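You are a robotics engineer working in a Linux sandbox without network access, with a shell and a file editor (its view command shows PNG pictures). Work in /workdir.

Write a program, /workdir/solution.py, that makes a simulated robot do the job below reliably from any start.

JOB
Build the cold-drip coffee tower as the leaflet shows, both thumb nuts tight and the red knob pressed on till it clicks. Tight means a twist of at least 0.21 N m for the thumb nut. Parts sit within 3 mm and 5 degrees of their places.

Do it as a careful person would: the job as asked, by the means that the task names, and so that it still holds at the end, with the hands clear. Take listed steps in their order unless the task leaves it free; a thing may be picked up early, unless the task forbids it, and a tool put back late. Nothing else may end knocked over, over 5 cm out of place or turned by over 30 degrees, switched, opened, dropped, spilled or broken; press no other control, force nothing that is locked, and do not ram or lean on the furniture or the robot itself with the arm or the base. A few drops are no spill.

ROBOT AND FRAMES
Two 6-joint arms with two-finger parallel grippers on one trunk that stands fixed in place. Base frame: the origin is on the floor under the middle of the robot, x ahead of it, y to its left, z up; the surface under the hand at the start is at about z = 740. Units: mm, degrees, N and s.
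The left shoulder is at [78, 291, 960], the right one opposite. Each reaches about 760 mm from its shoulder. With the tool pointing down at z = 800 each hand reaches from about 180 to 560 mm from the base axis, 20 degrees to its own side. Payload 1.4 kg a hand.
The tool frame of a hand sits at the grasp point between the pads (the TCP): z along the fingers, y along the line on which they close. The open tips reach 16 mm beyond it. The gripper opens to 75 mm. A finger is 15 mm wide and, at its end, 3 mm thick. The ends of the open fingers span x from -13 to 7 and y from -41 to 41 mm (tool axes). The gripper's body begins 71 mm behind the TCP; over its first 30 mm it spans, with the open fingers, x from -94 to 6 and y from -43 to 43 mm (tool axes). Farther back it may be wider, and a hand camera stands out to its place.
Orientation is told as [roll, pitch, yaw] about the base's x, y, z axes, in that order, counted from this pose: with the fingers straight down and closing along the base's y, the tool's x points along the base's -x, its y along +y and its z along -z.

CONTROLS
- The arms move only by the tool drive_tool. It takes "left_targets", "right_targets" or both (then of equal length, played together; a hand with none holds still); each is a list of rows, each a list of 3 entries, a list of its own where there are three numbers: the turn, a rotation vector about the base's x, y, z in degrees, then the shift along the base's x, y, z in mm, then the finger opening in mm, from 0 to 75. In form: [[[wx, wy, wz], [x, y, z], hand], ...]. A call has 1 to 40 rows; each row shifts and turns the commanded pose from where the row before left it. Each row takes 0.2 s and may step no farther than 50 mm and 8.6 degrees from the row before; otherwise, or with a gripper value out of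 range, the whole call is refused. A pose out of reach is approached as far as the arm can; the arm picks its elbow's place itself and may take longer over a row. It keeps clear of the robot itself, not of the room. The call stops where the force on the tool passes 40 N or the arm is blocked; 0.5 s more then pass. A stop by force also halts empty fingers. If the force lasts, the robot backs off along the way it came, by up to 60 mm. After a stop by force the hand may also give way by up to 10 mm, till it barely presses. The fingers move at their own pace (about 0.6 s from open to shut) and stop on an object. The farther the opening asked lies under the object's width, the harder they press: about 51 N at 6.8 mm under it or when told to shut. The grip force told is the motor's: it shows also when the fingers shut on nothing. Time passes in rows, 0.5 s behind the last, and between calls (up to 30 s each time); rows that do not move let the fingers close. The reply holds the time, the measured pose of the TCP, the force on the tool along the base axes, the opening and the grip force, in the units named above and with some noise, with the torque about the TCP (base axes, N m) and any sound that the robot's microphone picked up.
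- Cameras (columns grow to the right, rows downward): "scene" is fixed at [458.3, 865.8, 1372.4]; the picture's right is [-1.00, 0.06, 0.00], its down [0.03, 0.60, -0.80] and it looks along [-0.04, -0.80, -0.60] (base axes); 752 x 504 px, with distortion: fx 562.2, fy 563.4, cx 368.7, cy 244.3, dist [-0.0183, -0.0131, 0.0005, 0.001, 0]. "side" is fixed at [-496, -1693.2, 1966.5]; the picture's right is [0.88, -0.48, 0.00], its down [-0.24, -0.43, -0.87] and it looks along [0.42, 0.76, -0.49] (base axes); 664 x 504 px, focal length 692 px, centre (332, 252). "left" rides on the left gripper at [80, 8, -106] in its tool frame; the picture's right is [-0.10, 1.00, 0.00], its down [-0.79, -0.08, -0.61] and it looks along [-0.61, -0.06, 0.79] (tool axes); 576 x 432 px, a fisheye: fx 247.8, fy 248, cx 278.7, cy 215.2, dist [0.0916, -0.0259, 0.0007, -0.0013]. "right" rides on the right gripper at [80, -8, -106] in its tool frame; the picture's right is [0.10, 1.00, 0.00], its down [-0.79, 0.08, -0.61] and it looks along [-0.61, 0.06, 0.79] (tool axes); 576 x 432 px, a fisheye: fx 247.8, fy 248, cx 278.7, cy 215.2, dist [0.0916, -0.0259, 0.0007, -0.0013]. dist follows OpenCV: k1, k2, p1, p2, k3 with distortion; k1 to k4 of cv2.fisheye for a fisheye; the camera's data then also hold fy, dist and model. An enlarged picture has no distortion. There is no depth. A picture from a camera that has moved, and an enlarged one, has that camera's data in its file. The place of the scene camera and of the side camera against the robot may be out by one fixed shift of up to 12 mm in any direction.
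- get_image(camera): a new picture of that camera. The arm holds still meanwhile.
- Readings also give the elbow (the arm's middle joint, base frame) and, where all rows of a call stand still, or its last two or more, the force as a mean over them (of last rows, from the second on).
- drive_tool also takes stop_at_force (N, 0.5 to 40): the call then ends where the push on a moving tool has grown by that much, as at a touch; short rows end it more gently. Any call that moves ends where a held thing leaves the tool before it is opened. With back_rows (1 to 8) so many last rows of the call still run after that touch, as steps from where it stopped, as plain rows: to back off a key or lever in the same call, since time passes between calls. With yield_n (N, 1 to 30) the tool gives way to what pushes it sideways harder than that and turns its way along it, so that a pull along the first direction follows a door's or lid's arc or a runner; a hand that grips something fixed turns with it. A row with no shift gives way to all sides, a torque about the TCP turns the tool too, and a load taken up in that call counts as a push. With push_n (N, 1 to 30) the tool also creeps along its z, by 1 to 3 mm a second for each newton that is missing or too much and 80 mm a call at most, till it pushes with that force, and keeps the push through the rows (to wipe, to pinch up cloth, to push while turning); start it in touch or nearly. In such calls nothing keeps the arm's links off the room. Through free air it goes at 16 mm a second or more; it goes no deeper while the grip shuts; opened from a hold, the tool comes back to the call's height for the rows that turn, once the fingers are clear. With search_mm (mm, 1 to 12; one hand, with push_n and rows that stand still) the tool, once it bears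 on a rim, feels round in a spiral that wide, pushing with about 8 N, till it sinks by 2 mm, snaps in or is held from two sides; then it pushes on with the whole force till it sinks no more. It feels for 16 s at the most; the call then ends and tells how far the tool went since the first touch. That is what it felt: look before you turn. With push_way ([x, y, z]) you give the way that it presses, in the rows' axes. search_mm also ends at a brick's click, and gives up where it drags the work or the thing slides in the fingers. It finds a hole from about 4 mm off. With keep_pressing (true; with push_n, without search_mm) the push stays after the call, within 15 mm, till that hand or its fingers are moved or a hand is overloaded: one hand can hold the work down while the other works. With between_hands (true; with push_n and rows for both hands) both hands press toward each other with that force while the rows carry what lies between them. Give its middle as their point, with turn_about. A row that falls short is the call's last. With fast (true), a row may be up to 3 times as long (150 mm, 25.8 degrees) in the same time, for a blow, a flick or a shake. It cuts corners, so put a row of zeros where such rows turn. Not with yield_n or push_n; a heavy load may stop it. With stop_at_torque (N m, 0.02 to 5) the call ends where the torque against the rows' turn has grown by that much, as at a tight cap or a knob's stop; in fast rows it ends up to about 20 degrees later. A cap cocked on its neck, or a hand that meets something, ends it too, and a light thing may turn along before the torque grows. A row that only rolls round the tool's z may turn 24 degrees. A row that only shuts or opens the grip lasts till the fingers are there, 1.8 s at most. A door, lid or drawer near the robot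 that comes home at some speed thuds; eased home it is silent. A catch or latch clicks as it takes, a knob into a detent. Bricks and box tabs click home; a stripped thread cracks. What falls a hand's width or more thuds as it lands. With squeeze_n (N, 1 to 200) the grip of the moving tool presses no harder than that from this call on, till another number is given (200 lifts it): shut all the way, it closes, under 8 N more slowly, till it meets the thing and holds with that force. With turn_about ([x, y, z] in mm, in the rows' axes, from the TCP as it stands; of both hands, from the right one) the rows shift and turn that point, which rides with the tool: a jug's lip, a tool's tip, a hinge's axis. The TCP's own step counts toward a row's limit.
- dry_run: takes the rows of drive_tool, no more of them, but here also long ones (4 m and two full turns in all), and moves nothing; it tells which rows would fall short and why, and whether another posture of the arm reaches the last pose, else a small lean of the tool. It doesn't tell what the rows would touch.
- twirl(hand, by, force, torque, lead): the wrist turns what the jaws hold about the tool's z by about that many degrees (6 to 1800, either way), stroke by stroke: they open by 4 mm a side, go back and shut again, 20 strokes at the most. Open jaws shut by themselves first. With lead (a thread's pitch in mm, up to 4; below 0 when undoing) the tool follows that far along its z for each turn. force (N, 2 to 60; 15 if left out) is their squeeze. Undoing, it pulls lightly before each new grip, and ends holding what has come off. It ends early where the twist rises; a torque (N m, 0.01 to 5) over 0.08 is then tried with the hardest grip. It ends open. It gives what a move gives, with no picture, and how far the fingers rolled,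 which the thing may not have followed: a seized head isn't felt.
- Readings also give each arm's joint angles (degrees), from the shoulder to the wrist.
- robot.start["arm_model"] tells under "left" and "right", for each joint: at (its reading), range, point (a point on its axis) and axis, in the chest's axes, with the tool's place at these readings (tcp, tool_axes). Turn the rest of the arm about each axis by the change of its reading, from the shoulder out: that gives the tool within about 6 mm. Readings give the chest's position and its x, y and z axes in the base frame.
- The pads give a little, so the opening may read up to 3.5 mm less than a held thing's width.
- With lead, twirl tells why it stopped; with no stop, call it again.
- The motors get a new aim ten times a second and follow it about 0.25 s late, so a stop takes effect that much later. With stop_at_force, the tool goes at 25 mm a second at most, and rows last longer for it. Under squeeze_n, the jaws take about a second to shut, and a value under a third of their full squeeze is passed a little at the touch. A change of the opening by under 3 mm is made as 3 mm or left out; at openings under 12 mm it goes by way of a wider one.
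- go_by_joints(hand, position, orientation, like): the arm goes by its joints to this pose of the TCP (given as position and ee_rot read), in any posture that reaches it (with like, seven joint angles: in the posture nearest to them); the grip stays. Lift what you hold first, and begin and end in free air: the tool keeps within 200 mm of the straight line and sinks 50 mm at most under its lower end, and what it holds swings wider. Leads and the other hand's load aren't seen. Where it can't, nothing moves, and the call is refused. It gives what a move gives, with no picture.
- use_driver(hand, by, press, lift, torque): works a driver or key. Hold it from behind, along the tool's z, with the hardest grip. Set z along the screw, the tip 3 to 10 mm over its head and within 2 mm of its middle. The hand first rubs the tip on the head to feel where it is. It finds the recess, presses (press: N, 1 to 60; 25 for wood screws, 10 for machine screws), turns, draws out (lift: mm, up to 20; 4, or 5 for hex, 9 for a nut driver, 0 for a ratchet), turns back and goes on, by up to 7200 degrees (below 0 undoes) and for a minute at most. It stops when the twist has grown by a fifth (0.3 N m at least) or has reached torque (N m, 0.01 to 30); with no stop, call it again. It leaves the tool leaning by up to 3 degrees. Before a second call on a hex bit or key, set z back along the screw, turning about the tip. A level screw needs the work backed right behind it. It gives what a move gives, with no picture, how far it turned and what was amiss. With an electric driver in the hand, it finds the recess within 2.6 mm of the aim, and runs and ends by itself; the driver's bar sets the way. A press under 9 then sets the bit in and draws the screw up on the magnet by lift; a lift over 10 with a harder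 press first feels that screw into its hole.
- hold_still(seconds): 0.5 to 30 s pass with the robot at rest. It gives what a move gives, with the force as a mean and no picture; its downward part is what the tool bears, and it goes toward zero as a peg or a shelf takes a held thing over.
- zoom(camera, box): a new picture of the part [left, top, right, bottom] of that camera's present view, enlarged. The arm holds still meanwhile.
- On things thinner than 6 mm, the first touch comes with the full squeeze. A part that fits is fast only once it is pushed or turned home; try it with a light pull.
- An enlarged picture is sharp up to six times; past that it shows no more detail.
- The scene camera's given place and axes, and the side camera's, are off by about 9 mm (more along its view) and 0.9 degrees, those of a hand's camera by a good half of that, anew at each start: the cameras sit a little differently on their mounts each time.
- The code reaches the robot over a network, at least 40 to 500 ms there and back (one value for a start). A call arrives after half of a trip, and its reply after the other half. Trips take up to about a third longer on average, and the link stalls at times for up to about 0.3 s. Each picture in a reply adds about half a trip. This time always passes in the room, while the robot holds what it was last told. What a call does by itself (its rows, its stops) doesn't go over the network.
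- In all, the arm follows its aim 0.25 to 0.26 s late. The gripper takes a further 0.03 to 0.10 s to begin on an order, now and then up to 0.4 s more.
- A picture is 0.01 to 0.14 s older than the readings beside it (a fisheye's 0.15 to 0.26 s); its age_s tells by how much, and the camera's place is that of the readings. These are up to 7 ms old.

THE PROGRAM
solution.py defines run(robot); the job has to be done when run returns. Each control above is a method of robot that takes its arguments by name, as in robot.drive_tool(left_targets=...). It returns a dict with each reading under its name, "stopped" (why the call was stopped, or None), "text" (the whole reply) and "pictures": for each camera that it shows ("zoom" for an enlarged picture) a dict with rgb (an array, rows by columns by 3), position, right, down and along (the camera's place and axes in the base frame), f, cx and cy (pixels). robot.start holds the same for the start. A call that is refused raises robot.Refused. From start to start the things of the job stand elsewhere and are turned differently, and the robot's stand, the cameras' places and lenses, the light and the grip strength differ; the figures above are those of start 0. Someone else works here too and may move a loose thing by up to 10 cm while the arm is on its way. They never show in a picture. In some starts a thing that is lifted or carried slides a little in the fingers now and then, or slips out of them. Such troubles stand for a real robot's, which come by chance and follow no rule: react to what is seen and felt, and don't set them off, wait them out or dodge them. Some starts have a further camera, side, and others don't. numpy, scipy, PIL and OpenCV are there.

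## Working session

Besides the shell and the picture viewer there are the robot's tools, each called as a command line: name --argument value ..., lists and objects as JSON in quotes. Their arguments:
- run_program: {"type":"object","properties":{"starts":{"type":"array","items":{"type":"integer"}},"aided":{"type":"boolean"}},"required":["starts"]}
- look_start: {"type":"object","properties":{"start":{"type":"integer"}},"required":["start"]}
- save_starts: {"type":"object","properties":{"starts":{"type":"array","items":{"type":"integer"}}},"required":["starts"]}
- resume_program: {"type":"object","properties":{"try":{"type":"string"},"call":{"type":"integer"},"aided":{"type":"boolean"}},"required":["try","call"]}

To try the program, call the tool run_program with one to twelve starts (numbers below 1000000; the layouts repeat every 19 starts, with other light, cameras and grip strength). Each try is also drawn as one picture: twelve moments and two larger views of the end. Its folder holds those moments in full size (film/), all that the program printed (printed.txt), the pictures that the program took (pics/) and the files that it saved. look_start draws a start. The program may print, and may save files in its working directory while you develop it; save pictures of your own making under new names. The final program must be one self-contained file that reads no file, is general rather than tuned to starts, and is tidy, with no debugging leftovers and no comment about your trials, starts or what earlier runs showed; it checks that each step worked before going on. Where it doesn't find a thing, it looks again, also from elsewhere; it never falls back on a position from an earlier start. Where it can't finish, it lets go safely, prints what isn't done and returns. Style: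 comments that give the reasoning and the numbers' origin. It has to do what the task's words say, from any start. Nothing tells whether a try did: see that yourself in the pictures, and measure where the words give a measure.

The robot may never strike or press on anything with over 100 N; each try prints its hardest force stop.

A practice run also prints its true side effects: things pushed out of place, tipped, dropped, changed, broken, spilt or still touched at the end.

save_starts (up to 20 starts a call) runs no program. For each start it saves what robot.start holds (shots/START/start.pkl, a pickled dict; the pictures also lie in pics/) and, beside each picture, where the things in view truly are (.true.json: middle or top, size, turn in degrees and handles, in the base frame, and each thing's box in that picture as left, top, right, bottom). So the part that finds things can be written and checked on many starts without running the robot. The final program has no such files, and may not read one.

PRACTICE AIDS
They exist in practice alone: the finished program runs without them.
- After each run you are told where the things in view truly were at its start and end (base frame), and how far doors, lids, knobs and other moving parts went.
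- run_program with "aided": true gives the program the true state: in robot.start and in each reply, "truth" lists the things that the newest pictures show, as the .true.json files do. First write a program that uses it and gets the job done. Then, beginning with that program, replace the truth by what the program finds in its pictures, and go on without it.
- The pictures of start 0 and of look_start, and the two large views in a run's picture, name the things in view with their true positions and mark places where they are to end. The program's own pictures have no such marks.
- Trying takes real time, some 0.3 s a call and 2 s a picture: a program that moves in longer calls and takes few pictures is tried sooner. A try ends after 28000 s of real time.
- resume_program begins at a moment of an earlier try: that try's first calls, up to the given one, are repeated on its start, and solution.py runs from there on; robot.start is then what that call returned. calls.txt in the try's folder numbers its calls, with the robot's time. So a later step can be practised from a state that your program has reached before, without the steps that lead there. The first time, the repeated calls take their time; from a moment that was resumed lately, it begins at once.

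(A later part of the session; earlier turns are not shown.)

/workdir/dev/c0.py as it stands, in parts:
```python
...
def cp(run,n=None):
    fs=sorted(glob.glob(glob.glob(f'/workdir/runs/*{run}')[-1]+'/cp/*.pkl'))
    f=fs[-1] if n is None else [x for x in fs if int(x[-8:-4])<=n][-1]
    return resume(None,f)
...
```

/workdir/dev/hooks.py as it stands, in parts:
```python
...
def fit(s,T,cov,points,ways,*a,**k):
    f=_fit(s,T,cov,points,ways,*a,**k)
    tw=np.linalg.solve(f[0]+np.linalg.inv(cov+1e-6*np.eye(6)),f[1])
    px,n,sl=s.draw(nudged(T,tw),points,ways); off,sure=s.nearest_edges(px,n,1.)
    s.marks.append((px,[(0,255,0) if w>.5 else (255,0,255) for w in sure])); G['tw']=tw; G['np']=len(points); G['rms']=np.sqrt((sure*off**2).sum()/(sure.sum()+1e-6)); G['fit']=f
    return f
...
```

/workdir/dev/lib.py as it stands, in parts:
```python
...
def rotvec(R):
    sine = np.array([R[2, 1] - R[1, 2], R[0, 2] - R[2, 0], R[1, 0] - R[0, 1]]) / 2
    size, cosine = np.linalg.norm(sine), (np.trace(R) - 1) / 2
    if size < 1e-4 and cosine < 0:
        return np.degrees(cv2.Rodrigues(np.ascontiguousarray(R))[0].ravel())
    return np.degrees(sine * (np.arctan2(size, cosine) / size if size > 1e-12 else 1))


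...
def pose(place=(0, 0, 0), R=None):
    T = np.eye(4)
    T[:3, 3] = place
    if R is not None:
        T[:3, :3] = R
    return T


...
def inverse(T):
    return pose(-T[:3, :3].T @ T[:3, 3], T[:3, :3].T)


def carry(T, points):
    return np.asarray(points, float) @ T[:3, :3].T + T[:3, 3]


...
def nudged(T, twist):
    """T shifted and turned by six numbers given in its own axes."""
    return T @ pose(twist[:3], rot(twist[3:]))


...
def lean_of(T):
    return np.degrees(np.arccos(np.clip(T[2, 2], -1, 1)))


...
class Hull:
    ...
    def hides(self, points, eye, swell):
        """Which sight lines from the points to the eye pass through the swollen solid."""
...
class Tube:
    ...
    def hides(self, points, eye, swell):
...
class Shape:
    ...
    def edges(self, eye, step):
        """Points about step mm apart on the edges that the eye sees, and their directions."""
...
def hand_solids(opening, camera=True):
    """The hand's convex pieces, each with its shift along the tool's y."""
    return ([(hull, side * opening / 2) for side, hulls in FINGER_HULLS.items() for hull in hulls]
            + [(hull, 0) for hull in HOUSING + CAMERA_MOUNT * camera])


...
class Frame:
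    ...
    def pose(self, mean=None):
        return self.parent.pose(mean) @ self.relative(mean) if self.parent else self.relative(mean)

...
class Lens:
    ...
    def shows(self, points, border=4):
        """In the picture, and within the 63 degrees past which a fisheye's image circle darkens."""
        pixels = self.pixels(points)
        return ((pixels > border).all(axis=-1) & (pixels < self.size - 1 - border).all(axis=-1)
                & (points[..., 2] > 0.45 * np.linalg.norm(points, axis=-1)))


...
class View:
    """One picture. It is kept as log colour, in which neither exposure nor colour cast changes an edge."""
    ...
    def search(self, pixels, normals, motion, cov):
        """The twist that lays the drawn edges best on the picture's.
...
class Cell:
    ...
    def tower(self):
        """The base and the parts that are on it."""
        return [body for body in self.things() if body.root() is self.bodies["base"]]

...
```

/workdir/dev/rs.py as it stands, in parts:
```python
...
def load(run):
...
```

View /workdir/pics/m.png

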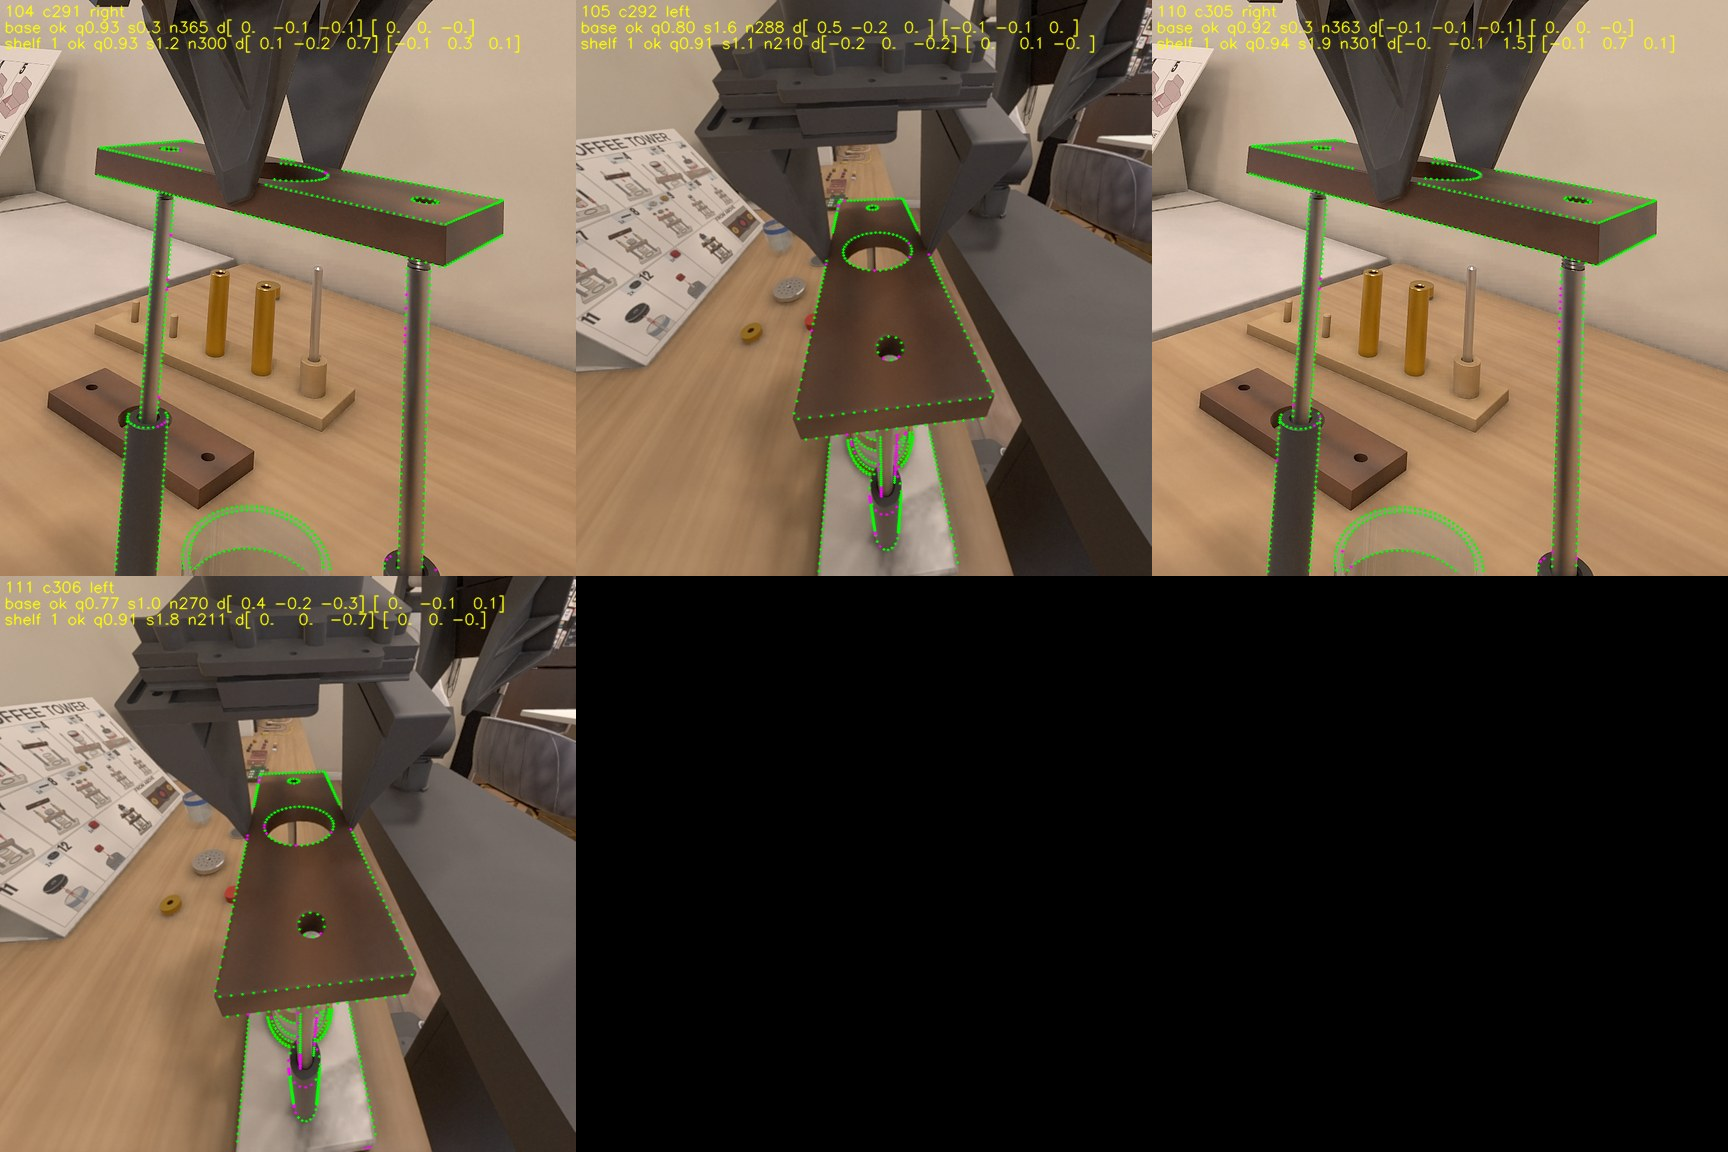

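```bash
cd /workdir; cat dev/src/40_vision.py; python3 - <<'E'
import cv2,pickle,numpy as np
a=cv2.imread('runs/037_start3/v/105.jpg'); p=pickle.load(open('runs/037_start3/v/105.pkl','rb')); b=(255*(p['picture']['rgb'][::-1,::-1,::-1]/255.)**.7).astype(np.uint8)
print(a.shape,p['picture']['f'])
f=lambda x:cv2.resize(x[380:576,220:400],None,fx=4,fy=4,interpolation=cv2.INTER_CUBIC)
cv2.imwrite('pics/m.png',np.hstack([f(a),f(b)]))
E
```

```text
# ---------------------------------------------------------------------------
# Measuring in pictures: a part's edges are drawn where it is expected and
# pulled onto the edges that the picture shows.
# ---------------------------------------------------------------------------

class Lens:
    """Maps points in a camera's axes to the pixels of a fisheye picture or of an enlarged, undistorted one."""

    def __init__(self, picture):
        self.focal = np.array([picture["f"], picture.get("fy", picture["f"])])
        self.centre = np.array([picture["cx"], picture["cy"]])
        self.size = np.array(picture["rgb"].shape[1::-1])
        self.dist = picture["dist"] if picture.get("model") == "fisheye" else None

    def pixels(self, points):
        flat, depth = points[..., :2], points[..., 2:]
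        if self.dist is None:
            return self.centre + self.focal * np.clip(flat / np.maximum(depth, 1e-3), -5, 5)
        out = np.linalg.norm(flat, axis=-1, keepdims=True) + 1e-9
        angle = np.minimum(np.arctan2(out, depth), 1.5)
        return self.centre + self.focal * flat / out * angle * np.polyval([*self.dist[::-1], 1], angle ** 2)

    def shows(self, points, border=4):
        """In the picture, and within the 63 degrees past which a fisheye's image circle darkens."""
        pixels = self.pixels(points)
        return ((pixels > border).all(axis=-1) & (pixels < self.size - 1 - border).all(axis=-1)
                & (points[..., 2] > 0.45 * np.linalg.norm(points, axis=-1)))


def camera_pose(picture):
    return pose(picture["position"], frame(picture["right"], picture["down"], picture["along"]))


class Camera(Frame):
    """A hand's camera. Its mount is off by a good half of a fixed camera's 9 mm and 0.9 degrees."""

    def __init__(self, arm, picture):
        super().__init__(arm.cell.belief)
        self.lens = Lens(picture)
        self.put(arm, inverse(arm.read) @ camera_pose(picture), [4, 4, 4, 0.35, 0.35, 0.35])

    def box(self, points):
        """The square to enlarge so that it holds the points, or None if they are out of view."""
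        points = carry(inverse(self.pose()), points)
        pixels = self.lens.pixels(points[self.lens.shows(points)])
        if len(pixels) == 0:
            return None
        # Enlarging more than six times shows no more detail.
        half = np.clip(np.ptp(pixels, axis=0).max() / 2, self.lens.size[0] / 12, self.lens.size[1] / 2 - 1)
        middle = np.clip((pixels.min(axis=0) + pixels.max(axis=0)) / 2, half, self.lens.size - 1 - half)
        return [int(value) for value in (*(middle - half), *(middle + half))]


def sample(image, pixels, mode=cv2.INTER_LINEAR):
    pixels = pixels.astype(np.float32)
    return cv2.remap(image, pixels[..., 0], pixels[..., 1], mode, borderMode=cv2.BORDER_REPLICATE)


def blurred(image, sigma):
    return cv2.GaussianBlur(image, (0, 0), sigma)


def doubled(normals):
    """Directions at twice their angle, so that light-to-dark and dark-to-light count alike."""
    x, y = normals[..., 0], normals[..., 1]
    return np.stack([x * x - y * y, 2 * x * y], axis=-1)


def edge_field(image, faint):
    """Each pixel's doubled edge normal, of length near 1 where the contrast is well over faint."""
    slopes = np.stack([cv2.Sobel(image, cv2.CV_32F, *order, scale=1 / 8) for order in ((1, 0), (0, 1))], axis=-1)
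    field = doubled(slopes).sum(axis=2)
    return field / (np.linalg.norm(field, axis=-1, keepdims=True) + faint ** 2)


class View:
    """One picture. It is kept as log colour, in which neither exposure nor colour cast changes an edge."""

    FAINT = 0.035       # change of log colour per pixel that wood grain and noise stay under

    def __init__(self, camera, picture, reads):
        self.camera, self.lens, self.reads = camera, Lens(picture), reads
        self.image = blurred(np.log(picture["rgb"].astype(np.float32) + 16), 0.8)
        self.field, self.fields = edge_field(self.image, self.FAINT), {}

    def draw(self, T, points, ways):
        """Pixels and normals of edge points, and how the pixels move per mm or degree of the part."""
        pixels = self.lens.pixels(carry(T, points))
        motion = np.stack([self.lens.pixels(carry(T, points + step)) - pixels for step in np.eye(3) * 0.1], 2) * 10
        tangents = np.einsum("nij,nj->ni", motion, ways)
        normals = tangents[:, ::-1] * (1, -1) / (np.linalg.norm(tangents, axis=1, keepdims=True) + 1e-9)
        return pixels, normals, np.dstack([motion, np.radians(np.cross(points[:, None], motion))])

    def agreement(self, pixels, normals, blur):
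        """How well edges at these pixels lie along the picture's, to within blur pixels."""
        blur = 2 ** round(np.log2(max(blur, 1)))
        if blur not in self.fields:
            self.fields[blur] = blurred(self.field, blur).astype(np.float32)
        return np.einsum("...nk,nk->...n", sample(self.fields[blur], pixels), doubled(normals).astype(np.float32))

    def search(self, pixels, normals, motion, cov):
        """The twist that lays the drawn edges best on the picture's.

        Rods and rims have many parallel edges, each a false fit to get stuck on. So twists
        are drawn from all that the covariance allows, and the best breed in ever finer steps.
        """
        chance, root = self.camera.parent.cell.chance, np.linalg.cholesky(cov)
        few = chance.permutation(len(pixels))[:130]
        pixels, normals, motion = pixels[few], normals[few], motion[few] @ root
        across = np.einsum("ni,nij->nj", normals, motion)
        spread = np.percentile(np.linalg.norm(across, axis=1), 85)
        motion = motion.reshape(-1, 6).T.astype(np.float32)
        draws = 1.5 * chance.normal(size=(int(np.clip(300 * spread, 600, 4000)), 6))
        for step in np.geomspace(max(spread / 3, 1.5), 0.7, 4 + int(spread > 10)):
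            moved = pixels + (draws.astype(np.float32) @ motion).reshape(len(draws), -1, 2)
            score = np.maximum(self.agreement(moved, normals, step * 0.7), 0).mean(axis=1)
            order = np.argsort(-score * (1 - 0.004 * (draws ** 2).sum(axis=1)))     # ties go to the nearer one
            best = draws[order[0]]
            scatter = np.linalg.cholesky(np.linalg.inv(2 * np.eye(6) + across.T @ across / len(few) / (step / 2) ** 2))
            draws = draws[order[:40]]
            draws = np.vstack([draws, draws.repeat(25, axis=0) + chance.normal(size=(1000, 6)) @ scatter.T])
        return root @ best

    def nearest_edges(self, pixels, normals, sigma):
        """Along each normal: the offset to the picture's edge, and how sure that match is (0 to 1)."""
        offsets = np.arange(-int(2.5 * sigma) - 2.5, int(2.5 * sigma) + 2.6, 0.5)
        lines = pixels[:, None] + offsets[:, None] * normals[:, None]
        aside = (normals[:, ::-1] * (1, -1))[:, None]
        profile = np.mean([sample(self.image, lines + k * aside, cv2.INTER_CUBIC) for k in (-1.5, 0, 1.5)], axis=0)
        contrast = np.linalg.norm(profile[:, 2:] - profile[:, :-2], axis=2)
        before, here, after = contrast[:, :-2], contrast[:, 1:-1], contrast[:, 2:]
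        peak = (here > before) & (here >= after)
        offsets = offsets[2:-2] + peak * 0.25 * (before - after) / np.minimum(before + after - 2 * here, -1e-6)
        parallel = (sample(self.field, lines[:, 2:-2]) * doubled(normals)[:, None]).sum(axis=2)
        weights = peak * np.maximum(parallel, 0) * np.exp(-0.5 * (offsets / sigma) ** 2)
        total = weights.sum(axis=1)
        return (weights * offsets).sum(axis=1) / (total + 1e-9), np.minimum(total / 0.5, 1)

    def fit(self, T, cov, points, ways):
        """Fit a part that is expected at T (camera axes) with the given covariance.

        Returns what the picture tells about the part's twist from T, as information matrix
        and pull; then the fit's quality and surprise.
        """
        cov = cov + 1e-6 * np.eye(6)
        prior = np.linalg.inv(cov)
        pixels, normals, motion = self.draw(T, points, ways)
        twist = self.search(pixels, normals, motion, cov)
        # Sizes are known to about 0.15 mm and edges to 0.3 px. These errors are shared by
        # neighbouring points, so all points together count as no more than 16.
        noise = np.hypot(0.3, 0.15 * self.lens.focal[0] / np.linalg.norm(carry(T, points), axis=1).mean())
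        share = min(16 / len(points), 0.2)
        # Growing the part by 0.1 mm is a seventh unknown: it keeps size from passing for distance.
        outward = points - points.mean(axis=0)
        outward *= 0.1 / np.sqrt((outward ** 2).sum(axis=1).mean())
        for sigma in np.geomspace(max(3 * noise, 2.5), max(noise, 0.8), 5):
            pixels, normals, motion = self.draw(nudged(T, twist), points, ways)
            slopes = np.einsum("ni,nij->nj", normals, motion)
            offsets, sure = self.nearest_edges(pixels, normals, sigma)
            weights = sure * share / noise ** 2
            growth = (slopes[:, :3] * outward).sum(axis=1)
            mixed = slopes.T @ (weights * growth)
            weighted = slopes.T * weights - np.outer(mixed, weights * growth) / (1 + weights @ growth ** 2)
            information, pull = weighted @ slopes, weighted @ (offsets + slopes @ twist)
            twist = np.linalg.solve(information + prior, pull)
        return information, pull, sure.mean(), np.sqrt(twist @ prior @ twist)


# A measurement of a pose. Quality is the share of the drawn edges that found an edge, surprise
# how many standard deviations it lies from the expected pose, share how much of it is in view, and
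# count how many edge points that makes.
Fit = collections.namedtuple("Fit", "information pull quality surprise slopes share count")


(576, 576, 3) 230.8
```

View /workdir/pics/m.png

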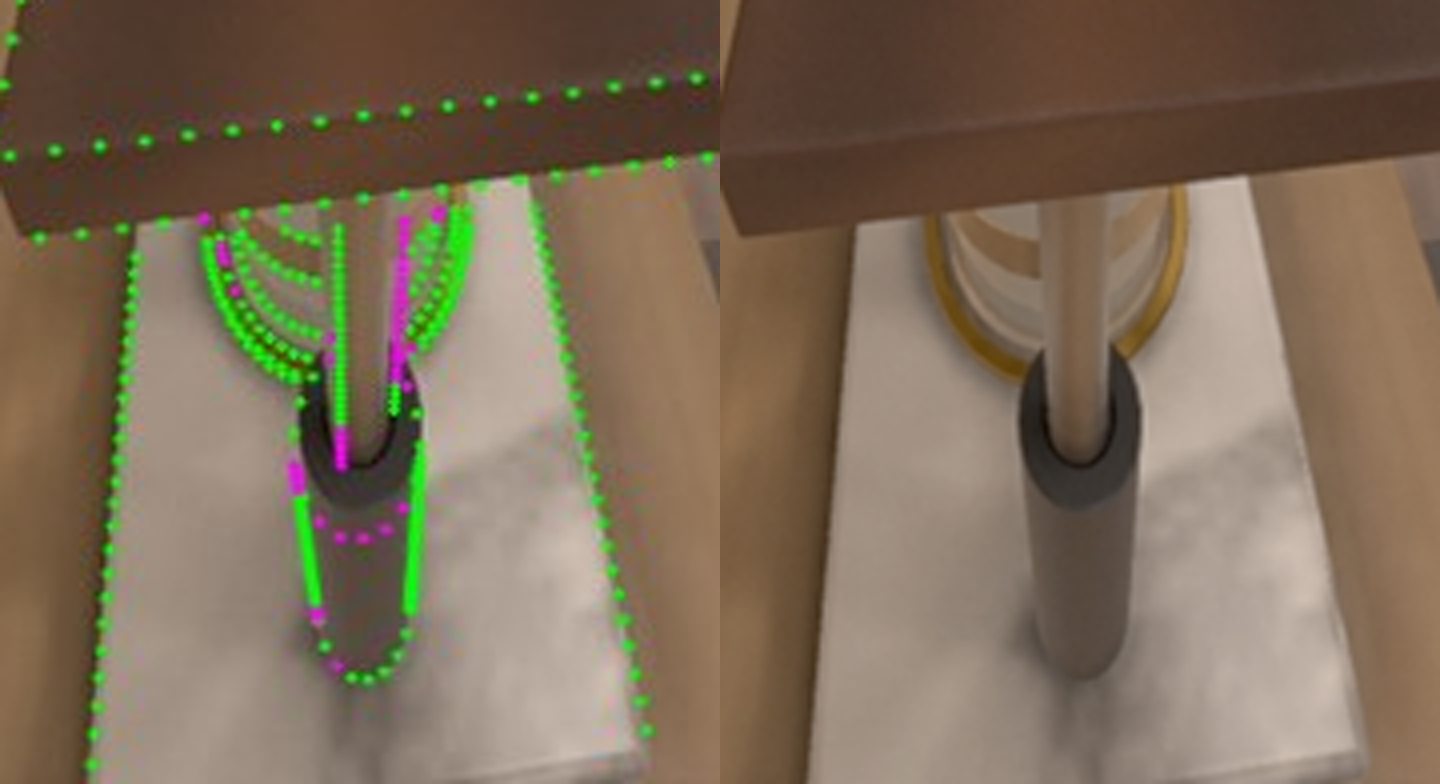

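```bash
cd /workdir; cat dev/c0.py; cat dev/src/20_shapes.py | sed -n 1,182p
```

```text
import sys,glob; sys.path.insert(0,'/workdir/dev')
from hooks import *
G['save']=False
def cp(run,n=None):
    fs=sorted(glob.glob(glob.glob(f'/workdir/runs/*{run}')[-1]+'/cp/*.pkl'))
    f=fs[-1] if n is None else [x for x in fs if int(x[-8:-4])<=n][-1]
    return resume(None,f)
def detail(room,T,opening=None):
    arm=room.arm; out={}
    for b in arm.cell.things():
        r=Room(arm,[x for x in arm.cell.things() if x is not b],alone=True); r.hulls=[]; c=r.clearance(T,opening)
        if c<30: out[b.name]=round(float(c),1)
    r=Room(arm,arm.cell.things()); r.hulls=[]; out['other']=round(float(r.clearance(T,opening)),1)
    for i,h in enumerate(arm.cell.fixtures):
        r=Room(arm,arm.cell.things(),alone=True); r.hulls=[h]; c=r.clearance(T,opening)
        if c<30: out[f'fix{i}']=round(float(c),1)
    return out
def upgrade(cell):
    if not hasattr(cell,'chance'): cell.chance=np.random.default_rng(0)
    for b in cell.bodies.values():
        if not hasattr(b,'lost'):
            b.lost=b.rest is None
            if b.lost: b.rest=upright(450,0)
    return cell

# ---------------------------------------------------------------------------
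# The things of the job. Sizes were measured in close-up pictures; each part's
# origin is the middle of its foot.
# ---------------------------------------------------------------------------

class Shape:
    """What a part looks like (circles, lines), what it hides (solids) and the room it takes."""

    def __init__(self, tubes=(), circles=(), lines=(), slab=None, rounding=0, feet=0, glass=(), leans=(0, 90, 180)):
        self.tubes = [Tube(*tube) for tube in tubes]
        self.circles, self.lines, self.solids = list(circles), list(lines), list(self.tubes)
        self.slab, self.rounding = slab, rounding
        self.walls = self.tubes + [Tube(*tube) for tube in glass]
        self.leans = (0,) if slab else leans        # the ways in which it can come to rest
        self.waist = max(self.walls, key=lambda wall: wall.radius * (wall.z1 - wall.z0), default=None)
        balls = [wall.balls() for wall in self.walls]
        if slab:
            x, y, z = np.divide(slab, (2, 2, 1)) - rounding
            self.corners = np.array(rectangle(-x, x, -y, y, feet + rounding, z))
            self.solids.append(Hull(self.corners))
            balls.append([(u, v, slab[2] - 2, 2) for u in np.linspace(2 - slab[0] / 2, slab[0] / 2 - 2, slab[0] // 10)
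                          for v in np.linspace(2 - slab[1] / 2, slab[1] / 2 - 2, slab[1] // 10 + 1)])
        self.balls = np.vstack(balls) if balls else np.zeros((0, 4))
        self.height = max([wall.z1 for wall in self.walls] + [slab[2] if slab else 0])
        self.radius = max(np.hypot(self.balls[:, 0], self.balls[:, 1]) + self.balls[:, 3], default=0)
        self.extent = np.hypot(self.radius, self.height / 2) + 2

    def resting(self, lean):
        """The pose in which the part rests with its waist over the origin and its axis leaning toward x."""
        if lean == 0:
            return np.eye(4)
        R = rot((0, lean, 0))
        lowest = min(R[2] @ (wall.radius, 0, z) for wall in self.walls for z in (wall.z0, wall.z1))
        return pose((-R[0, 2] * self.waist.middle, 0, -lowest), R)

    def slab_lines(self, eye):
        """A sharp slab shows all its level edges; a rounded one only its outline."""
        for i in range(8 if self.slab else 0):
            a, b = self.corners[i], self.corners[i // 4 * 4 + (i + 1) % 4]
            outward = unit(np.cross(b - a, eye - a))
            sides = (self.corners - a) @ outward
            if not self.rounding or min(sides.max(), -sides.min()) < 1e-6:
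                yield np.array([a, b]) - np.sign(sides.sum()) * self.rounding * outward

    def edges(self, eye, step):
        """Points about step mm apart on the edges that the eye sees, and their directions."""
        points, ways = [], []
        for radius, z, *x in self.circles:
            count = int(max(10, 2 * np.pi * radius / step))
            points.append(ring(radius, z, *x, count=count))
            ways.append(np.cross((0, 0, 1), ring(1, 0, count=count)))
        for a, b in [*self.lines, *self.slab_lines(eye), *(line for tube in self.tubes for line in tube.outline(eye))]:
            way = np.subtract(b, a)
            count = int(max(2, np.linalg.norm(way) / step))
            points.append(a + np.outer((np.arange(count) + 0.5) / count, way))
            ways.append(np.tile(unit(way), (count, 1)))
        points, ways = np.vstack(points), np.vstack(ways)
        seen = ~self.hides(points, eye, -0.15)
        return points[seen], ways[seen]

    def hides(self, points, eye, swell):
        hidden = np.zeros(len(points), bool)
        for solid in self.solids:
            hidden |= solid.hides(points, eye, swell)
        return hidden


def cap(spigot, bore):
    """A 56 mm flange on a 7 mm spigot, with 1 mm chamfers: shower disc, collar and lid."""
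    return Shape(tubes=[(bore, 28, 7, 16), (bore + 1, 27, 16, 17), (bore, spigot, 0, 7)],
                 circles=[(28, 7), (28, 16), (27, 17), (bore + 1, 17), (bore, 16), (spigot, 0.7)])


def vessel(neck, shoulder, height, band, circles=(), leans=(0, 90, 180)):
    """Clear glass shows faintly and hides nothing; the cameras go mostly by its coloured band."""
    radius, low, high = band
    return Shape(tubes=[(radius - 0.1, radius, low + 0.8, high - 0.8)], circles=[(radius, low), (radius, high), *circles],
                 glass=[(neck - 3, neck, 0, shoulder), (25, 28, shoulder, height)], leans=leans)


def spacer(height):
    return Shape(tubes=[(4.5, 9, 0, height)], leans=(0, 90),
                 circles=[(radius, z) for radius in (9, 4.9) for z in (0.3, height - 0.3)])


SLAB, ROD, ROD_TOP = 18, 62, 224        # the base: its slab's top, rods from the middle, their top
LEAFLET_TOP = (170, 243)            # an A3 sheet leans back this far and stands this high
RACK_SLOTS = {"valve": 100, "short 1": 50, "short 2": 0, "long 1": -50, "long 2": -100}

# Polished rods mirror their surroundings at the very edge, so 8 mm ones look 7.6 mm thick.
SHAPES = {
    "base": Shape(slab=(170, 100, SLAB), rounding=2.5, feet=2,
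                  tubes=[(29.6, 32.5, SLAB - 1, SLAB + 3.5)] + [(0, 3.8, SLAB, ROD_TOP - 1, x) for x in (-ROD, ROD)],
                  circles=[(radius, SLAB + z) for radius in (29.6, 32.5) for z in (0, 3.8)]
                  + [(2.8, ROD_TOP, x) for x in (-ROD, ROD)]),
    "shelf": Shape(slab=(160, 56, 12), circles=[(19.7, 12), (4.4, 12, -ROD), (4.4, 12, ROD)]),
    "long": spacer(100),
    "short": spacer(70),
    "carafe": vessel(28, 5, 74, (28.1, 39, 57.5), [(28, 74), (25.5, 74), (25.5, 3.5)]),
    "cup": vessel(19.2, 26, 66, (28.4, 54, 64), leans=(0, 70, 90, 180)),
    "reservoir": vessel(14.4, 24, 78, (28.4, 64, 76), leans=(0, 58, 90, 180)),
    "mesh": Shape(tubes=[(0, 24, 0, 3), (0, 3, 3, 18), (0, 6.5, 18, 27.5)],
                  circles=[(24, 0.2), (24, 3), (20, 3), (6.5, 18), (6, 28)], leans=(0, 125.5, 180)),
    "disc": cap(24.4, 3),
    "collar": cap(19.2, 15),
    "lid": cap(24.4, 4.6),
    "nut": Shape(tubes=[(4.5, 14, 4, 14), (4.5, 8.6, 0, 4)], circles=[(14, 14), (14, 4), (4.5, 14), (8.6, 0)]),
    "valve": Shape(tubes=[(0, 3.8, 0, 97)], circles=[(2.8, 98)], leans=(0, 90)),
    "knob": Shape(tubes=[(0, 12, 0, 13), (0, 11, 13, 14)], circles=[(12, 0), (12, 13), (11, 14)]),
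    "rack": Shape(slab=(250, 64, 10), circles=[(11, 35, RACK_SLOTS["valve"])],      # a socket and four pegs
                  tubes=[(5, 11, 10, 35, x) if name == "valve" else (0, 3.5, 10, 30, x)
                         for name, x in RACK_SLOTS.items()]),
    "leaflet": Shape(lines=[((0, y, 2), (LEAFLET_TOP[0], y, LEAFLET_TOP[1])) for y in (-210, 210)]),
}

# The leaflet's order, with each part's place on the base: x along the rods' line and the height of its
# foot. Its gates are the things that it has to pass, with the height at which the foot meets each.
Step = collections.namedtuple("Step", "x foot gates")
RODS = [("base", ROD_TOP)]
STEPS = {
    "long 2": Step(ROD, SLAB, RODS),
    "long 1": Step(-ROD, SLAB, RODS),
    "carafe": Step(0, SLAB, [("base", 125), ("base", 22)]),       # at 125 the hand comes between the rods
    "shelf 1": Step(0, 118, RODS),
    "cup": Step(0, 104, [("shelf 1", 130)]),
    "mesh": Step(0, 133, [("cup", 170)]),
    "short 2": Step(ROD, 130, RODS),
    "short 1": Step(-ROD, 130, RODS),
    "disc": Step(0, 163, [("cup", 170)]),
    "shelf 2": Step(0, 200, RODS),
    "collar": Step(0, 205, [("shelf 2", 212)]),
    "nut 1": Step(ROD, 212, RODS),
    "nut 2": Step(-ROD, 212, RODS),
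    "reservoir": Step(0, 198, [("collar", 222)]),
    "valve": Step(0, 202, [("reservoir", 276), ("reservoir", 225)]),
    "lid": Step(0, 269, [("valve", 300), ("reservoir", 276)]),
    "knob": Step(0, 290.2, [("valve", 300)]),
}

# A finger's outline as its own camera sees it, in tool axes with y counted outward from the pad.
FINGER_OUTLINE = [(-48.5, 2.2, -32), (-36.9, 1.3, -20), (-17.5, 0, 1.4), (-4.8, 0, 15.4),
                  (5.5, 0, 15.4), (5.9, 2.7, 16), (6, 7.6, -11.6), (6.1, 12.6, -24)]


def fingers_shape(opening):
    outlines = [(np.array(FINGER_OUTLINE) + (0, opening / 2, 0)) * (1, side, 1) for side in (1, -1)]
    return Shape(lines=[line for outline in outlines for line in itertools.pairwise(outline)])


# The hand in tool axes, from the task's figures and from pictures by the other hand.
# A finger's rows give z, its back edge's x and its thickness; its front edge is at x = 6.
FINGER = [(16, -5, 3), (0, -19, 6), (-12, -31, 8), (-24, -43, 13), (-35, -57, 19), (-47, -92, 25), (-62, -95, 26)]
HOUSING = [Hull(rectangle(-95, 7, -46, 46, -57, -82)),
           Hull(np.vstack([ring(31, z, -44, 8) for z in (-80, -195)])),     # motors
           Hull(rectangle(-95, -70, -17, 17, -80, -107))]
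CAMERA_MOUNT = [Hull(rectangle(-15, 75, -14, 14, -110, -124)), Hull(rectangle(70, 104, -24, 24, -98, -132))]
FINGER_HULLS = {side: [Hull([corner for z, back, thick in rows
                             for corner in rectangle(back, 6, 0, side * thick, z)])
                       for rows in (FINGER[:3], FINGER[2:5], FINGER[4:])] for side in (1, -1)}


def hand_solids(opening, camera=True):
    """The hand's convex pieces, each with its shift along the tool's y."""
    return ([(hull, side * opening / 2) for side, hulls in FINGER_HULLS.items() for hull in hulls]
            + [(hull, 0) for hull in HOUSING + CAMERA_MOUNT * camera])


@functools.cache
def skin_of(hull, step):
    return np.pad(hull.skin(step), ((0, 0), (0, 1)))


def hand_balls(opening, step=14):
    """Points all over the hand, as balls without size."""
    return np.vstack([skin_of(hull, step) + (0, y, 0, 0) for hull, y in hand_solids(opening)])


def hand_gap(opening, balls):
    """The least gap between the hand and balls that are given in its tool axes."""
    return min((hull.distance(balls[:, :3] - (0, y, 0)) - balls[:, 3]).min(initial=60)
               for hull, y in hand_solids(opening))
```

```bash
cd /workdir; cat dev/src/30_chain.py | sed -n 75,191p
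```

```text
    def loosen(self, slot, sigma):
        self.cov[slot, slot] += np.square(sigma)

    def fade(self, slot, keep, sigma):
        """Keep only a share of what is known about these unknowns; sigma is their natural spread."""
        keep = np.broadcast_to(keep, len(slot))
        self.mean[slot] *= keep
        self.cov[slot] *= keep[:, None]
        self.cov[:, slot] *= keep
        self.loosen(slot, np.sqrt(1 - keep ** 2) * sigma)

    def slopes(self, function, slots):
        """How the pose function(mean) moves, in its own axes, with each unknown."""
        centre, slopes = function(self.mean), np.zeros((6, len(self.mean)))
        for i in slots:
            mean = self.mean.copy()
            mean[i] += 0.01
            slopes[:, i] = twist_between(centre, function(mean)) / 0.01
        return slopes

    def update(self, slopes, information, pull):
        """Kalman update with a measurement of a pose, in information form."""
        cross = self.cov @ slopes.T
        gain = cross @ np.linalg.inv(np.eye(6) + information @ slopes @ cross)
        self.mean += gain @ pull
        self.cov -= gain @ information @ cross.T
        self.cov = (self.cov + self.cov.T) / 2


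class Frame:
    """A pose under estimation: a nominal pose on a parent, corrected by six unknowns."""

    def __init__(self, belief):
        self.belief, self.slot = belief, belief.add(np.ones(6))
        self.parent = self.rest = None

    def put(self, parent, rest, sigma):
        self.parent, self.rest = parent, rest
        self.belief.fade(self.slot, 0.0, np.array(sigma))

    def relative(self, mean=None):
        return nudged(self.rest, (self.belief.mean if mean is None else mean)[self.slot])

    def pose(self, mean=None):
        return self.parent.pose(mean) @ self.relative(mean) if self.parent else self.relative(mean)

    def slots(self):
        return np.r_[self.slot, self.parent.slots()] if self.parent else self.slot


class Body(Frame):
    """A thing that rests on the table (no parent), in a hand or on the tower."""

    def __init__(self, belief, name):
        super().__init__(belief)
        self.name, self.kind = name, name.split()[0]
        self.shape, self.rest, self.lost = SHAPES[self.kind], upright(450, 0), True

    def put(self, parent, rest, sigma):
        super().put(parent, rest, sigma)
        self.lost = False

    def lose(self):
        """The thing is no longer where it was; that place is kept only as the first one to look at."""
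        self.put(None, self.pose(), np.zeros(6))
        self.lost = True

    def root(self):
        """What the thing ultimately rides on: a thing that rests on the table (itself, maybe), or an arm."""
        return self.parent.root() if isinstance(self.parent, Body) else self.parent or self

    def fallen(self):
        return self.parent is None and lean_of(self.pose()) > 45

    def footing(self):
        """The level frame on which the thing rests. Its x runs along a lying thing."""
        T = self.pose()
        if not self.fallen():
            return T
        R = rot((0, 0, np.degrees(np.arctan2(T[1, 2], T[0, 2]))))
        return pose(T[:3, 3] - R @ self.shape.resting(lean_of(T))[:3, 3], R)

    def balls(self, T=None):
        return carry_balls(self.pose() if T is None else T, self.shape.balls)

    def middle(self):
        return carry(self.pose(), (0, 0, self.shape.height / 2))

    def distance(self, points):
        """How far points of the table (x, y) lie outside its footprint."""
        if self.shape.slab:
            return slab_distance(self.shape.slab, self.pose(), points)
        length = self.shape.height * np.sin(np.radians(lean_of(self.pose())))
        return slab_distance((length, 0), self.footing(), points) - self.shape.radius

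    def doubt(self, shift, turn, rise=0.0, tip=0.0):
        """The thing may have slid or turned on what it rests on; or it may rest higher, or tipped."""
        spread = np.kron(np.eye(2), self.pose()[:3, :3].T) * (shift, shift, rise, tip, tip, turn)
        self.belief.cov[np.ix_(self.slot, self.slot)] += spread @ spread.T

    def doubt_grip(self, shift, turn):
        """The thing may have slid in the plane of the pads that hold it, or swung between them."""
        hand = inverse(self.relative())
        along, across, deep = hand[:3, :3].T
        swing = np.r_[np.cross(carry(hand, self.parent.grip.pad), np.radians(across)), across]
        for twist in (np.r_[shift * along, 0, 0, 0], np.r_[shift * deep, 0, 0, 0], turn * swing):
            self.belief.cov[np.ix_(self.slot, self.slot)] += np.outer(twist, twist)

    def bounds(self, margin):
        """Points round the thing, for a camera to frame."""
        heights = (-margin, self.shape.height + margin)
        if self.shape.slab:
            x, y = np.divide(self.shape.slab[:2], 2) + margin
            return carry(self.pose(), rectangle(-x, x, -y, y, *heights))
        return carry(self.pose(), np.vstack([ring(self.shape.radius + margin, z) for z in heights]))
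```

```bash
cd /workdir; cat > dev/q14.py <<'E'
"""free fits of tower and held part in single views: part-in-base pose by each view"""
import sys; sys.path.insert(0,'/workdir/dev')
from c0 import *
run,n,name=sys.argv[1],int(sys.argv[2]),sys.argv[3]
cell,tag,_=cp(run,n)
print([ (b.name,(inverse(cell.bodies['base'].pose())@b.pose())[:3,3].round(1),round(lean_of(b.pose()),1)) for b in cell.tower()])
def free(view,cam,parts,poses,cov,arm):
    root=poses[parts[0].name]; T=inverse(cam)@root
    for it in range(3):
        P=[];W=[]
        for p in parts:
            rest=inverse(root)@poses[p.name]; eye=inverse(T@rest)[:3,3]
            a,b=p.shape.edges(eye,2.5); a=carry(rest,a); b=b@rest[:3,:3].T
            k=view.lens.shows(carry(T,a)); w=carry(root,a)
            for q,Tq in poses.items():
                if q!=p.name and q in (name,*[x.name for x in cell.tower()]):
                    k&=~cell.bodies[q].shape.hides(carry(inverse(Tq),w),carry(inverse(Tq),cam[:3,3]),.8)
            for s,(Ta,_,wd) in snap['arms'].items():
                for h,y in hand_solids(wd,s!=arm):
                    bk=inverse(Ta@pose((0,y,0))); k&=~h.hides(carry(bk,w),carry(bk,cam[:3,3]),2)
            P.append(a[k]);W.append(b[k])
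        P,W=np.vstack(P),np.vstack(W)
        I,pull,q,s=view.fit(T,cov*(1 if it==0 else .3),P,W)
        C=np.linalg.inv(I+np.linalg.inv(cov*4)); T=nudged(T,C@pull)
    return T,C,q
for v in sys.argv[4:]:
    snap=pickle.load(open(f'runs/{run}/v/{int(v):03d}.pkl','rb')); arm=[a for a in cell.arms if a.side==snap['camera']][0]
    view=View(arm.camera,snap['picture'],{}); B=snap['bodies']
    cov=np.diag([3,3,3,1,1,1.])**2
    Tb,Cb,qb=free(view,snap['pose'],[b for b in cell.tower() if b.kind!='mesh'],B,cov,arm.side)
    Ts,Cs,qs=free(view,snap['pose'],[cell.bodies[name]],B,cov,arm.side)
    was=inverse(B['base'])@B[name]; now=inverse(Tb)@Ts
    J=np.hstack([np.eye(3),-np.radians(np.cross(np.eye(3),now[:3,3]))*-1])
    tb=[x for x in snap['truth'] if 'base' in x['name']][0]; t=min((x for x in snap['truth'] if name.split()[0] in x['name']),key=lambda x:np.linalg.norm(B[name][:3,3]-x['centre']))
    tr=B['base'][:3,:3].T@(np.array(t['centre'])-tb['centre'])+(0,0,112-SHAPES[name.split()[0]].height/2)
    cam=inverse(B['base'])@snap['pose']
    print(v,arm.side,'cam',cam[:3,3].round(0),'f',round(view.lens.focal[0]),'q',round(qb,2),round(qs,2),'belief',was[:3,3].round(1),'free',now[:3,3].round(1),rotvec(now[:3,:3]@was[:3,:3].T).round(1),'truth',tr.round(0),'\n    sig tower',np.sqrt(np.diag(J@Cb@J.T)).round(1),np.sqrt(np.diag(Cb))[3:].round(1),'part',np.sqrt(np.diag(Cs)).round(1),'shift tower',(carry(snap['pose']@Tb,was[:3,3])-B[name][:3,3]).round(1),'part',((snap['pose']@Ts)[:3,3]-B[name][:3,3]).round(1))
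E
python3 dev/q14.py 037_start3 266 'shelf 1' 100 101 102 103 104 105 110 111
```

```text
[('base', array([0., 0., 0.]), np.float64(0.0)), ('long 2', array([62. ,  0.2, 17.5]), np.float64(1.7)), ('long 1', array([-62.5,  -0.7,  16.8]), np.float64(0.5)), ('carafe', array([-0.1, -0.3, 18.1]), np.float64(0.4))]
100 right cam [-157.  224.  282.] f 665 q 0.89 0.97 belief [  3.1   1.  245.5] free [  3.6   0.2 245.1] [-0.1 -0.   0.4] truth [  2.   4. 245.] 
    sig tower [0.6 0.8 0.4] [0.2 0.1 0.2] part [0.6 1.2 0.2 0.1 0.1 0.5] shift tower [-0.6 -0.4  0.4] part [ 0.3  0.2 -0. ]
101 left cam [114.  -3. 332.] f 284 q 0.79 0.94 belief [  2.1   2.  245.8] free [  8.3   1.1 246.1] [0.2 1.9 0. ] truth [  2.   4. 245.] 
    sig tower [0.9 0.4 1. ] [0.1 0.2 0.2] part [0.2 0.1 0.2 0.4 0.1 0.1] shift tower [-0.7 -6.4 -0.6] part [ 0.  -0.1 -0.1]
102 right cam [-157.  224.  282.] f 646 q 0.93 0.96 belief [ -1.4  -2.  228. ] free [ -1.   -2.6 228.2] [-0.2 -0.1  0.4] truth [ -2.  -1. 227.] 
    sig tower [1.2 1.5 0.6] [0.2 0.2 0.2] part [0.5 1.  0.2 0.2 0.1 0.4] shift tower [ 0.5  0.3 -0.4] part [ 1.2  0.7 -0.2]
103 left cam [111.  -8. 313.] f 241 q 0.81 0.91 belief [ -1.7  -2.7 227.8] free [  4.1  -4.  229. ] [0.6 1.8 0.1] truth [ -2.  -1. 227.] 
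    sig tower [0.8 0.4 0.9] [0.1 0.2 0.2] part [0.2 0.1 0.2 0.4 0.1 0.1] shift tower [-1.2 -5.9 -1.4] part [-0.  -0.1 -0. ]
104 right cam [-157.  224.  283.] f 646 q 0.94 0.94 belief [ -1.7   0.5 223.7] free [ -2.   1. 224.] [-0.2 -0.2  0.3] truth [ -3.   3. 223.] 
    sig tower [1.2 1.5 0.6] [0.2 0.2 0.2] part [0.5 1.  0.2 0.2 0.1 0.4] shift tower [ 0.9  0.6 -0.4] part [ 0.5  0.4 -0.1]
105 left cam [110.  -7. 309.] f 231 q 0.82 0.92 belief [ -2.2   0.3 223.9] free [  2.9  -0.6 224.8] [ 0.6  1.7 -0. ] truth [ -3.   3. 223.] 
    sig tower [0.8 0.4 0.9] [0.1 0.2 0.2] part [0.2 0.1 0.2 0.4 0.1 0.1] shift tower [-0.8 -5.3 -1.3] part [-0.1 -0.2 -0.1]
110 right cam [-157.  224.  283.] f 649 q 0.93 0.95 belief [ -0.9  -0.  223.7] free [ -1.4   1.  224.2] [-0.2 -0.1  0.1] truth [ -2.   3. 223.] 
    sig tower [1.3 1.6 0.6] [0.3 0.2 0.3] part [0.5 1.  0.2 0.2 0.1 0.4] shift tower [ 0.9  0.6 -0.5] part [-0.1  0.   0. ]
111 left cam [110.  -7. 310.] f 233 q 0.83 0.91 belief [ -1.7   0.2 223.8] free [  3.7   0.2 224.8] [ 0.5  1.8 -0.2] truth [ -2.   3. 223.] 
    sig tower [0.8 0.4 0.9] [0.1 0.2 0.2] part [0.2 0.1 0.2 0.4 0.1 0.1] shift tower [ 0.  -5.6 -1.4] part [-0.1 -0.2 -0.2]
```

```bash
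cd /workdir; python3 - <<'E'
import re,glob,numpy as np
res={}
for f in sorted(glob.glob('runs/037*/log.txt')):
    last=None
    for l in open(f):
        m=re.search(r'check True \[(.*?)\]',l)
        if m: last=np.array(m.group(1).split(),float)
        m=re.search(r'DONE (\w+( \d)?) truth \[(.*?)\] base',l)
        if m and last is not None:
            t=re.findall(r', (\d+)\)',m.group(3))
            res.setdefault(m.group(1),[]).append((np.hypot(*last[:2]),last[2],np.hypot(*last[3:5]),max(map(int,t)))); last=None
np.set_printoptions(precision=1,suppress=True,linewidth=200)
for k,v in res.items():
    v=np.array(v); print(f'{k:10s} xy',v[:,0],'z',v[:,1],'\n           lean',v[:,2],'true',v[:,3])
E
```

```text
Traceback (most recent call last):
  File "<stdin>", line 11, in <module>
ValueError: max() iterable argument is empty
```

```bash
cd /workdir; python3 - <<'E'
import re,glob,numpy as np
res={}
for f in sorted(glob.glob('runs/037*/log.txt')):
    last=None
    for l in open(f):
        m=re.search(r'check True \[(.*?)\]',l)
        if m: last=np.array(m.group(1).split(),float)
        m=re.search(r'DONE (\w+( \d)?) truth \[(.*?)\] base',l)
        if m and last is not None:
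            t=re.findall(r', (\d+)\)',m.group(3))
            res.setdefault(m.group(1),[]).append((np.hypot(*last[:2]),last[2],np.hypot(*last[3:5]),max(map(int,t),default=-1))); last=None
np.set_printoptions(precision=1,suppress=True,linewidth=200)
for k,v in res.items():
    v=np.array(v); print(f'{k:10s} xy',v[:,0],'z',v[:,1],'\n           lean',v[:,2],'true',v[:,3].astype(int))
E
```

```text
long 2     xy [1.9 0.6 0.5 0.5 1.3 0.2 3.3 0.4 1.9] z [-2.1 -0.2  1.   0.3  0.5 -0.5 -2.8  0.3 -1.7] 
           lean [0.8 1.6 0.3 0.5 0.8 1.8 3.3 0.2 1.9] true [0 0 0 0 0 0 0 0 0]
long 1     xy [2.1 1.5 0.3 0.5 0.6 0.9 0.5 0.6 1. ] z [-2.4 -2.2 -0.1  1.  -0.7 -1.3 -0.5  0.2 -0.8] 
           lean [3.8 0.6 0.2 0.5 0.7 0.6 0.1 0.  0.9] true [  0   0   0 180   0   0   0   0   0]
carafe     xy [1.9 0.7 1.3 0.2 0.4 1.  0.9 0.9] z [ 0.3 -2.2 -0.1  0.7  0.1  0.8  0.5  0.8] 
           lean [0.5 0.8 0.8 0.3 0.4 0.2 0.4 0.5] true [0 0 0 0 0 0 0 0]
shelf 1    xy [0.5 0.6 0.6 0.7 0.6 1.  0.9] z [0.4 0.2 0.3 0.8 0.2 0.4 0.8] 
           lean [0.6 0.1 0.2 0.5 0.3 0.1 0.7] true [0 0 0 0 0 0 0]
cup        xy [0.4 1.2 1.  1.4 1.5 1.  0.6] z [0.4 0.3 0.3 0.3 0.2 0.3 0.4] 
           lean [0.6 0.1 0.1 0.3 0.2 0.2 0.5] true [0 0 0 0 0 0 0]
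mesh       xy [0.7 1.2 1.6 1.4 1.  0.2 1.4] z [ 0.9  0.2 -0.2 -0.1  0.1 -0.  -0.2] 
           lean [0.5 0.2 0.4 0.3 0.3 0.3 0.3] true [0 0 0 0 0 0 0]
short 2    xy [1.7 1.7 0.8 0.7 0.8 0.5 0.1] z [1.4 0.8 0.6 1.8 0.6 1.1 1.9] 
           lean [0.2 0.7 0.7 0.2 0.6 0.4 0.3] true [0 0 0 0 0 0 0]
short 1    xy [0.4 0.8 0.7 0.8 0.9 0.5 0.1] z [1.1 0.9 0.7 1.4 0.6 0.8 0.9] 
           lean [0.7 0.3 0.5 0.1 0.2 0.2 0.2] true [180   0   0   0   0   0   0]
disc       xy [0.9 0.8 1.2 0.8 0.6 1.8 1. ] z [ 0.1  0.2 -0.   0.2  0.1 -0.1 -0. ] 
           lean [0.2 0.5 0.4 0.3 0.2 0.2 0.3] true [0 0 0 0 0 0 0]
shelf 2    xy [0.3 0.1 0.8 0.8 0.5 0.2 0.2] z [1.2 1.  0.5 1.3 0.7 0.8 1. ] 
           lean [0.1 0.2 0.3 0.  0.1 0.1 0.3] true [0 0 0 0 0 0 0]
collar     xy [1.8 1.8 0.6 1.1 0.6 0.7 0.6] z [0.3 0.2 0.2 0.1 0.1 0.2 0.1] 
           lean [0.2 0.2 0.3 0.3 0.2 0.5 0.4] true [0 0 0 0 0 0 0]
nut 1      xy [1.2 0.7 1.2 0.6 0.5 0.4 0.3] z [1.4 0.7 0.5 1.4 0.8 0.8 1.3] 
           lean [0.5 0.6 0.3 0.2 0.1 0.1 0.1] true [0 0 0 0 0 0 0]
nut 2      xy [0.8 0.8 0.5 0.8 1.1 0.8 0.2] z [1.4 1.4 0.9 1.1 0.9 0.9 0.9] 
           lean [0.3 0.6 0.2 0.2 0.5 0.3 0.2] true [0 0 0 0 0 0 0]
reservoir  xy [1.1 1.1 2.3 0.7 0.5 2.1 1.3] z [-0.1  0.  -0.8  0.2  0.1 -0.5 -0.1] 
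           lean [0.3 0.3 2.3 0.3 0.2 2.1 0.2] true [0 0 0 0 0 0 0]
valve      xy [0.3 1.9 0.4 0.4 1.8 0.5 0.9] z [ 0.1  0.3 -0.1 -0.1 -0.1  0.  -0. ] 
           lean [0.2 0.3 0.6 0.5 0.3 0.4 0.4] true [0 0 0 0 0 0 0]
lid        xy [0.7 0.8 1.5 1.2 1.3 0.3 0.2] z [-0.2 -0.   0.5  0.3 -0.1  0.1 -0.1] 
           lean [0.3 0.4 0.5 0.3 0.2 0.6 0.3] true [0 0 0 0 0 0 0]
knob       xy [0.7 3.4 0.8 1.  0.9 0.4 1.4] z [0.5 0.9 1.1 0.8 0.7 0.6 0.7] 
           lean [0.2 0.8 0.6 0.4 0.2 0.5 0.5] true [-1 -1 -1 -1 -1 -1 -1]
```

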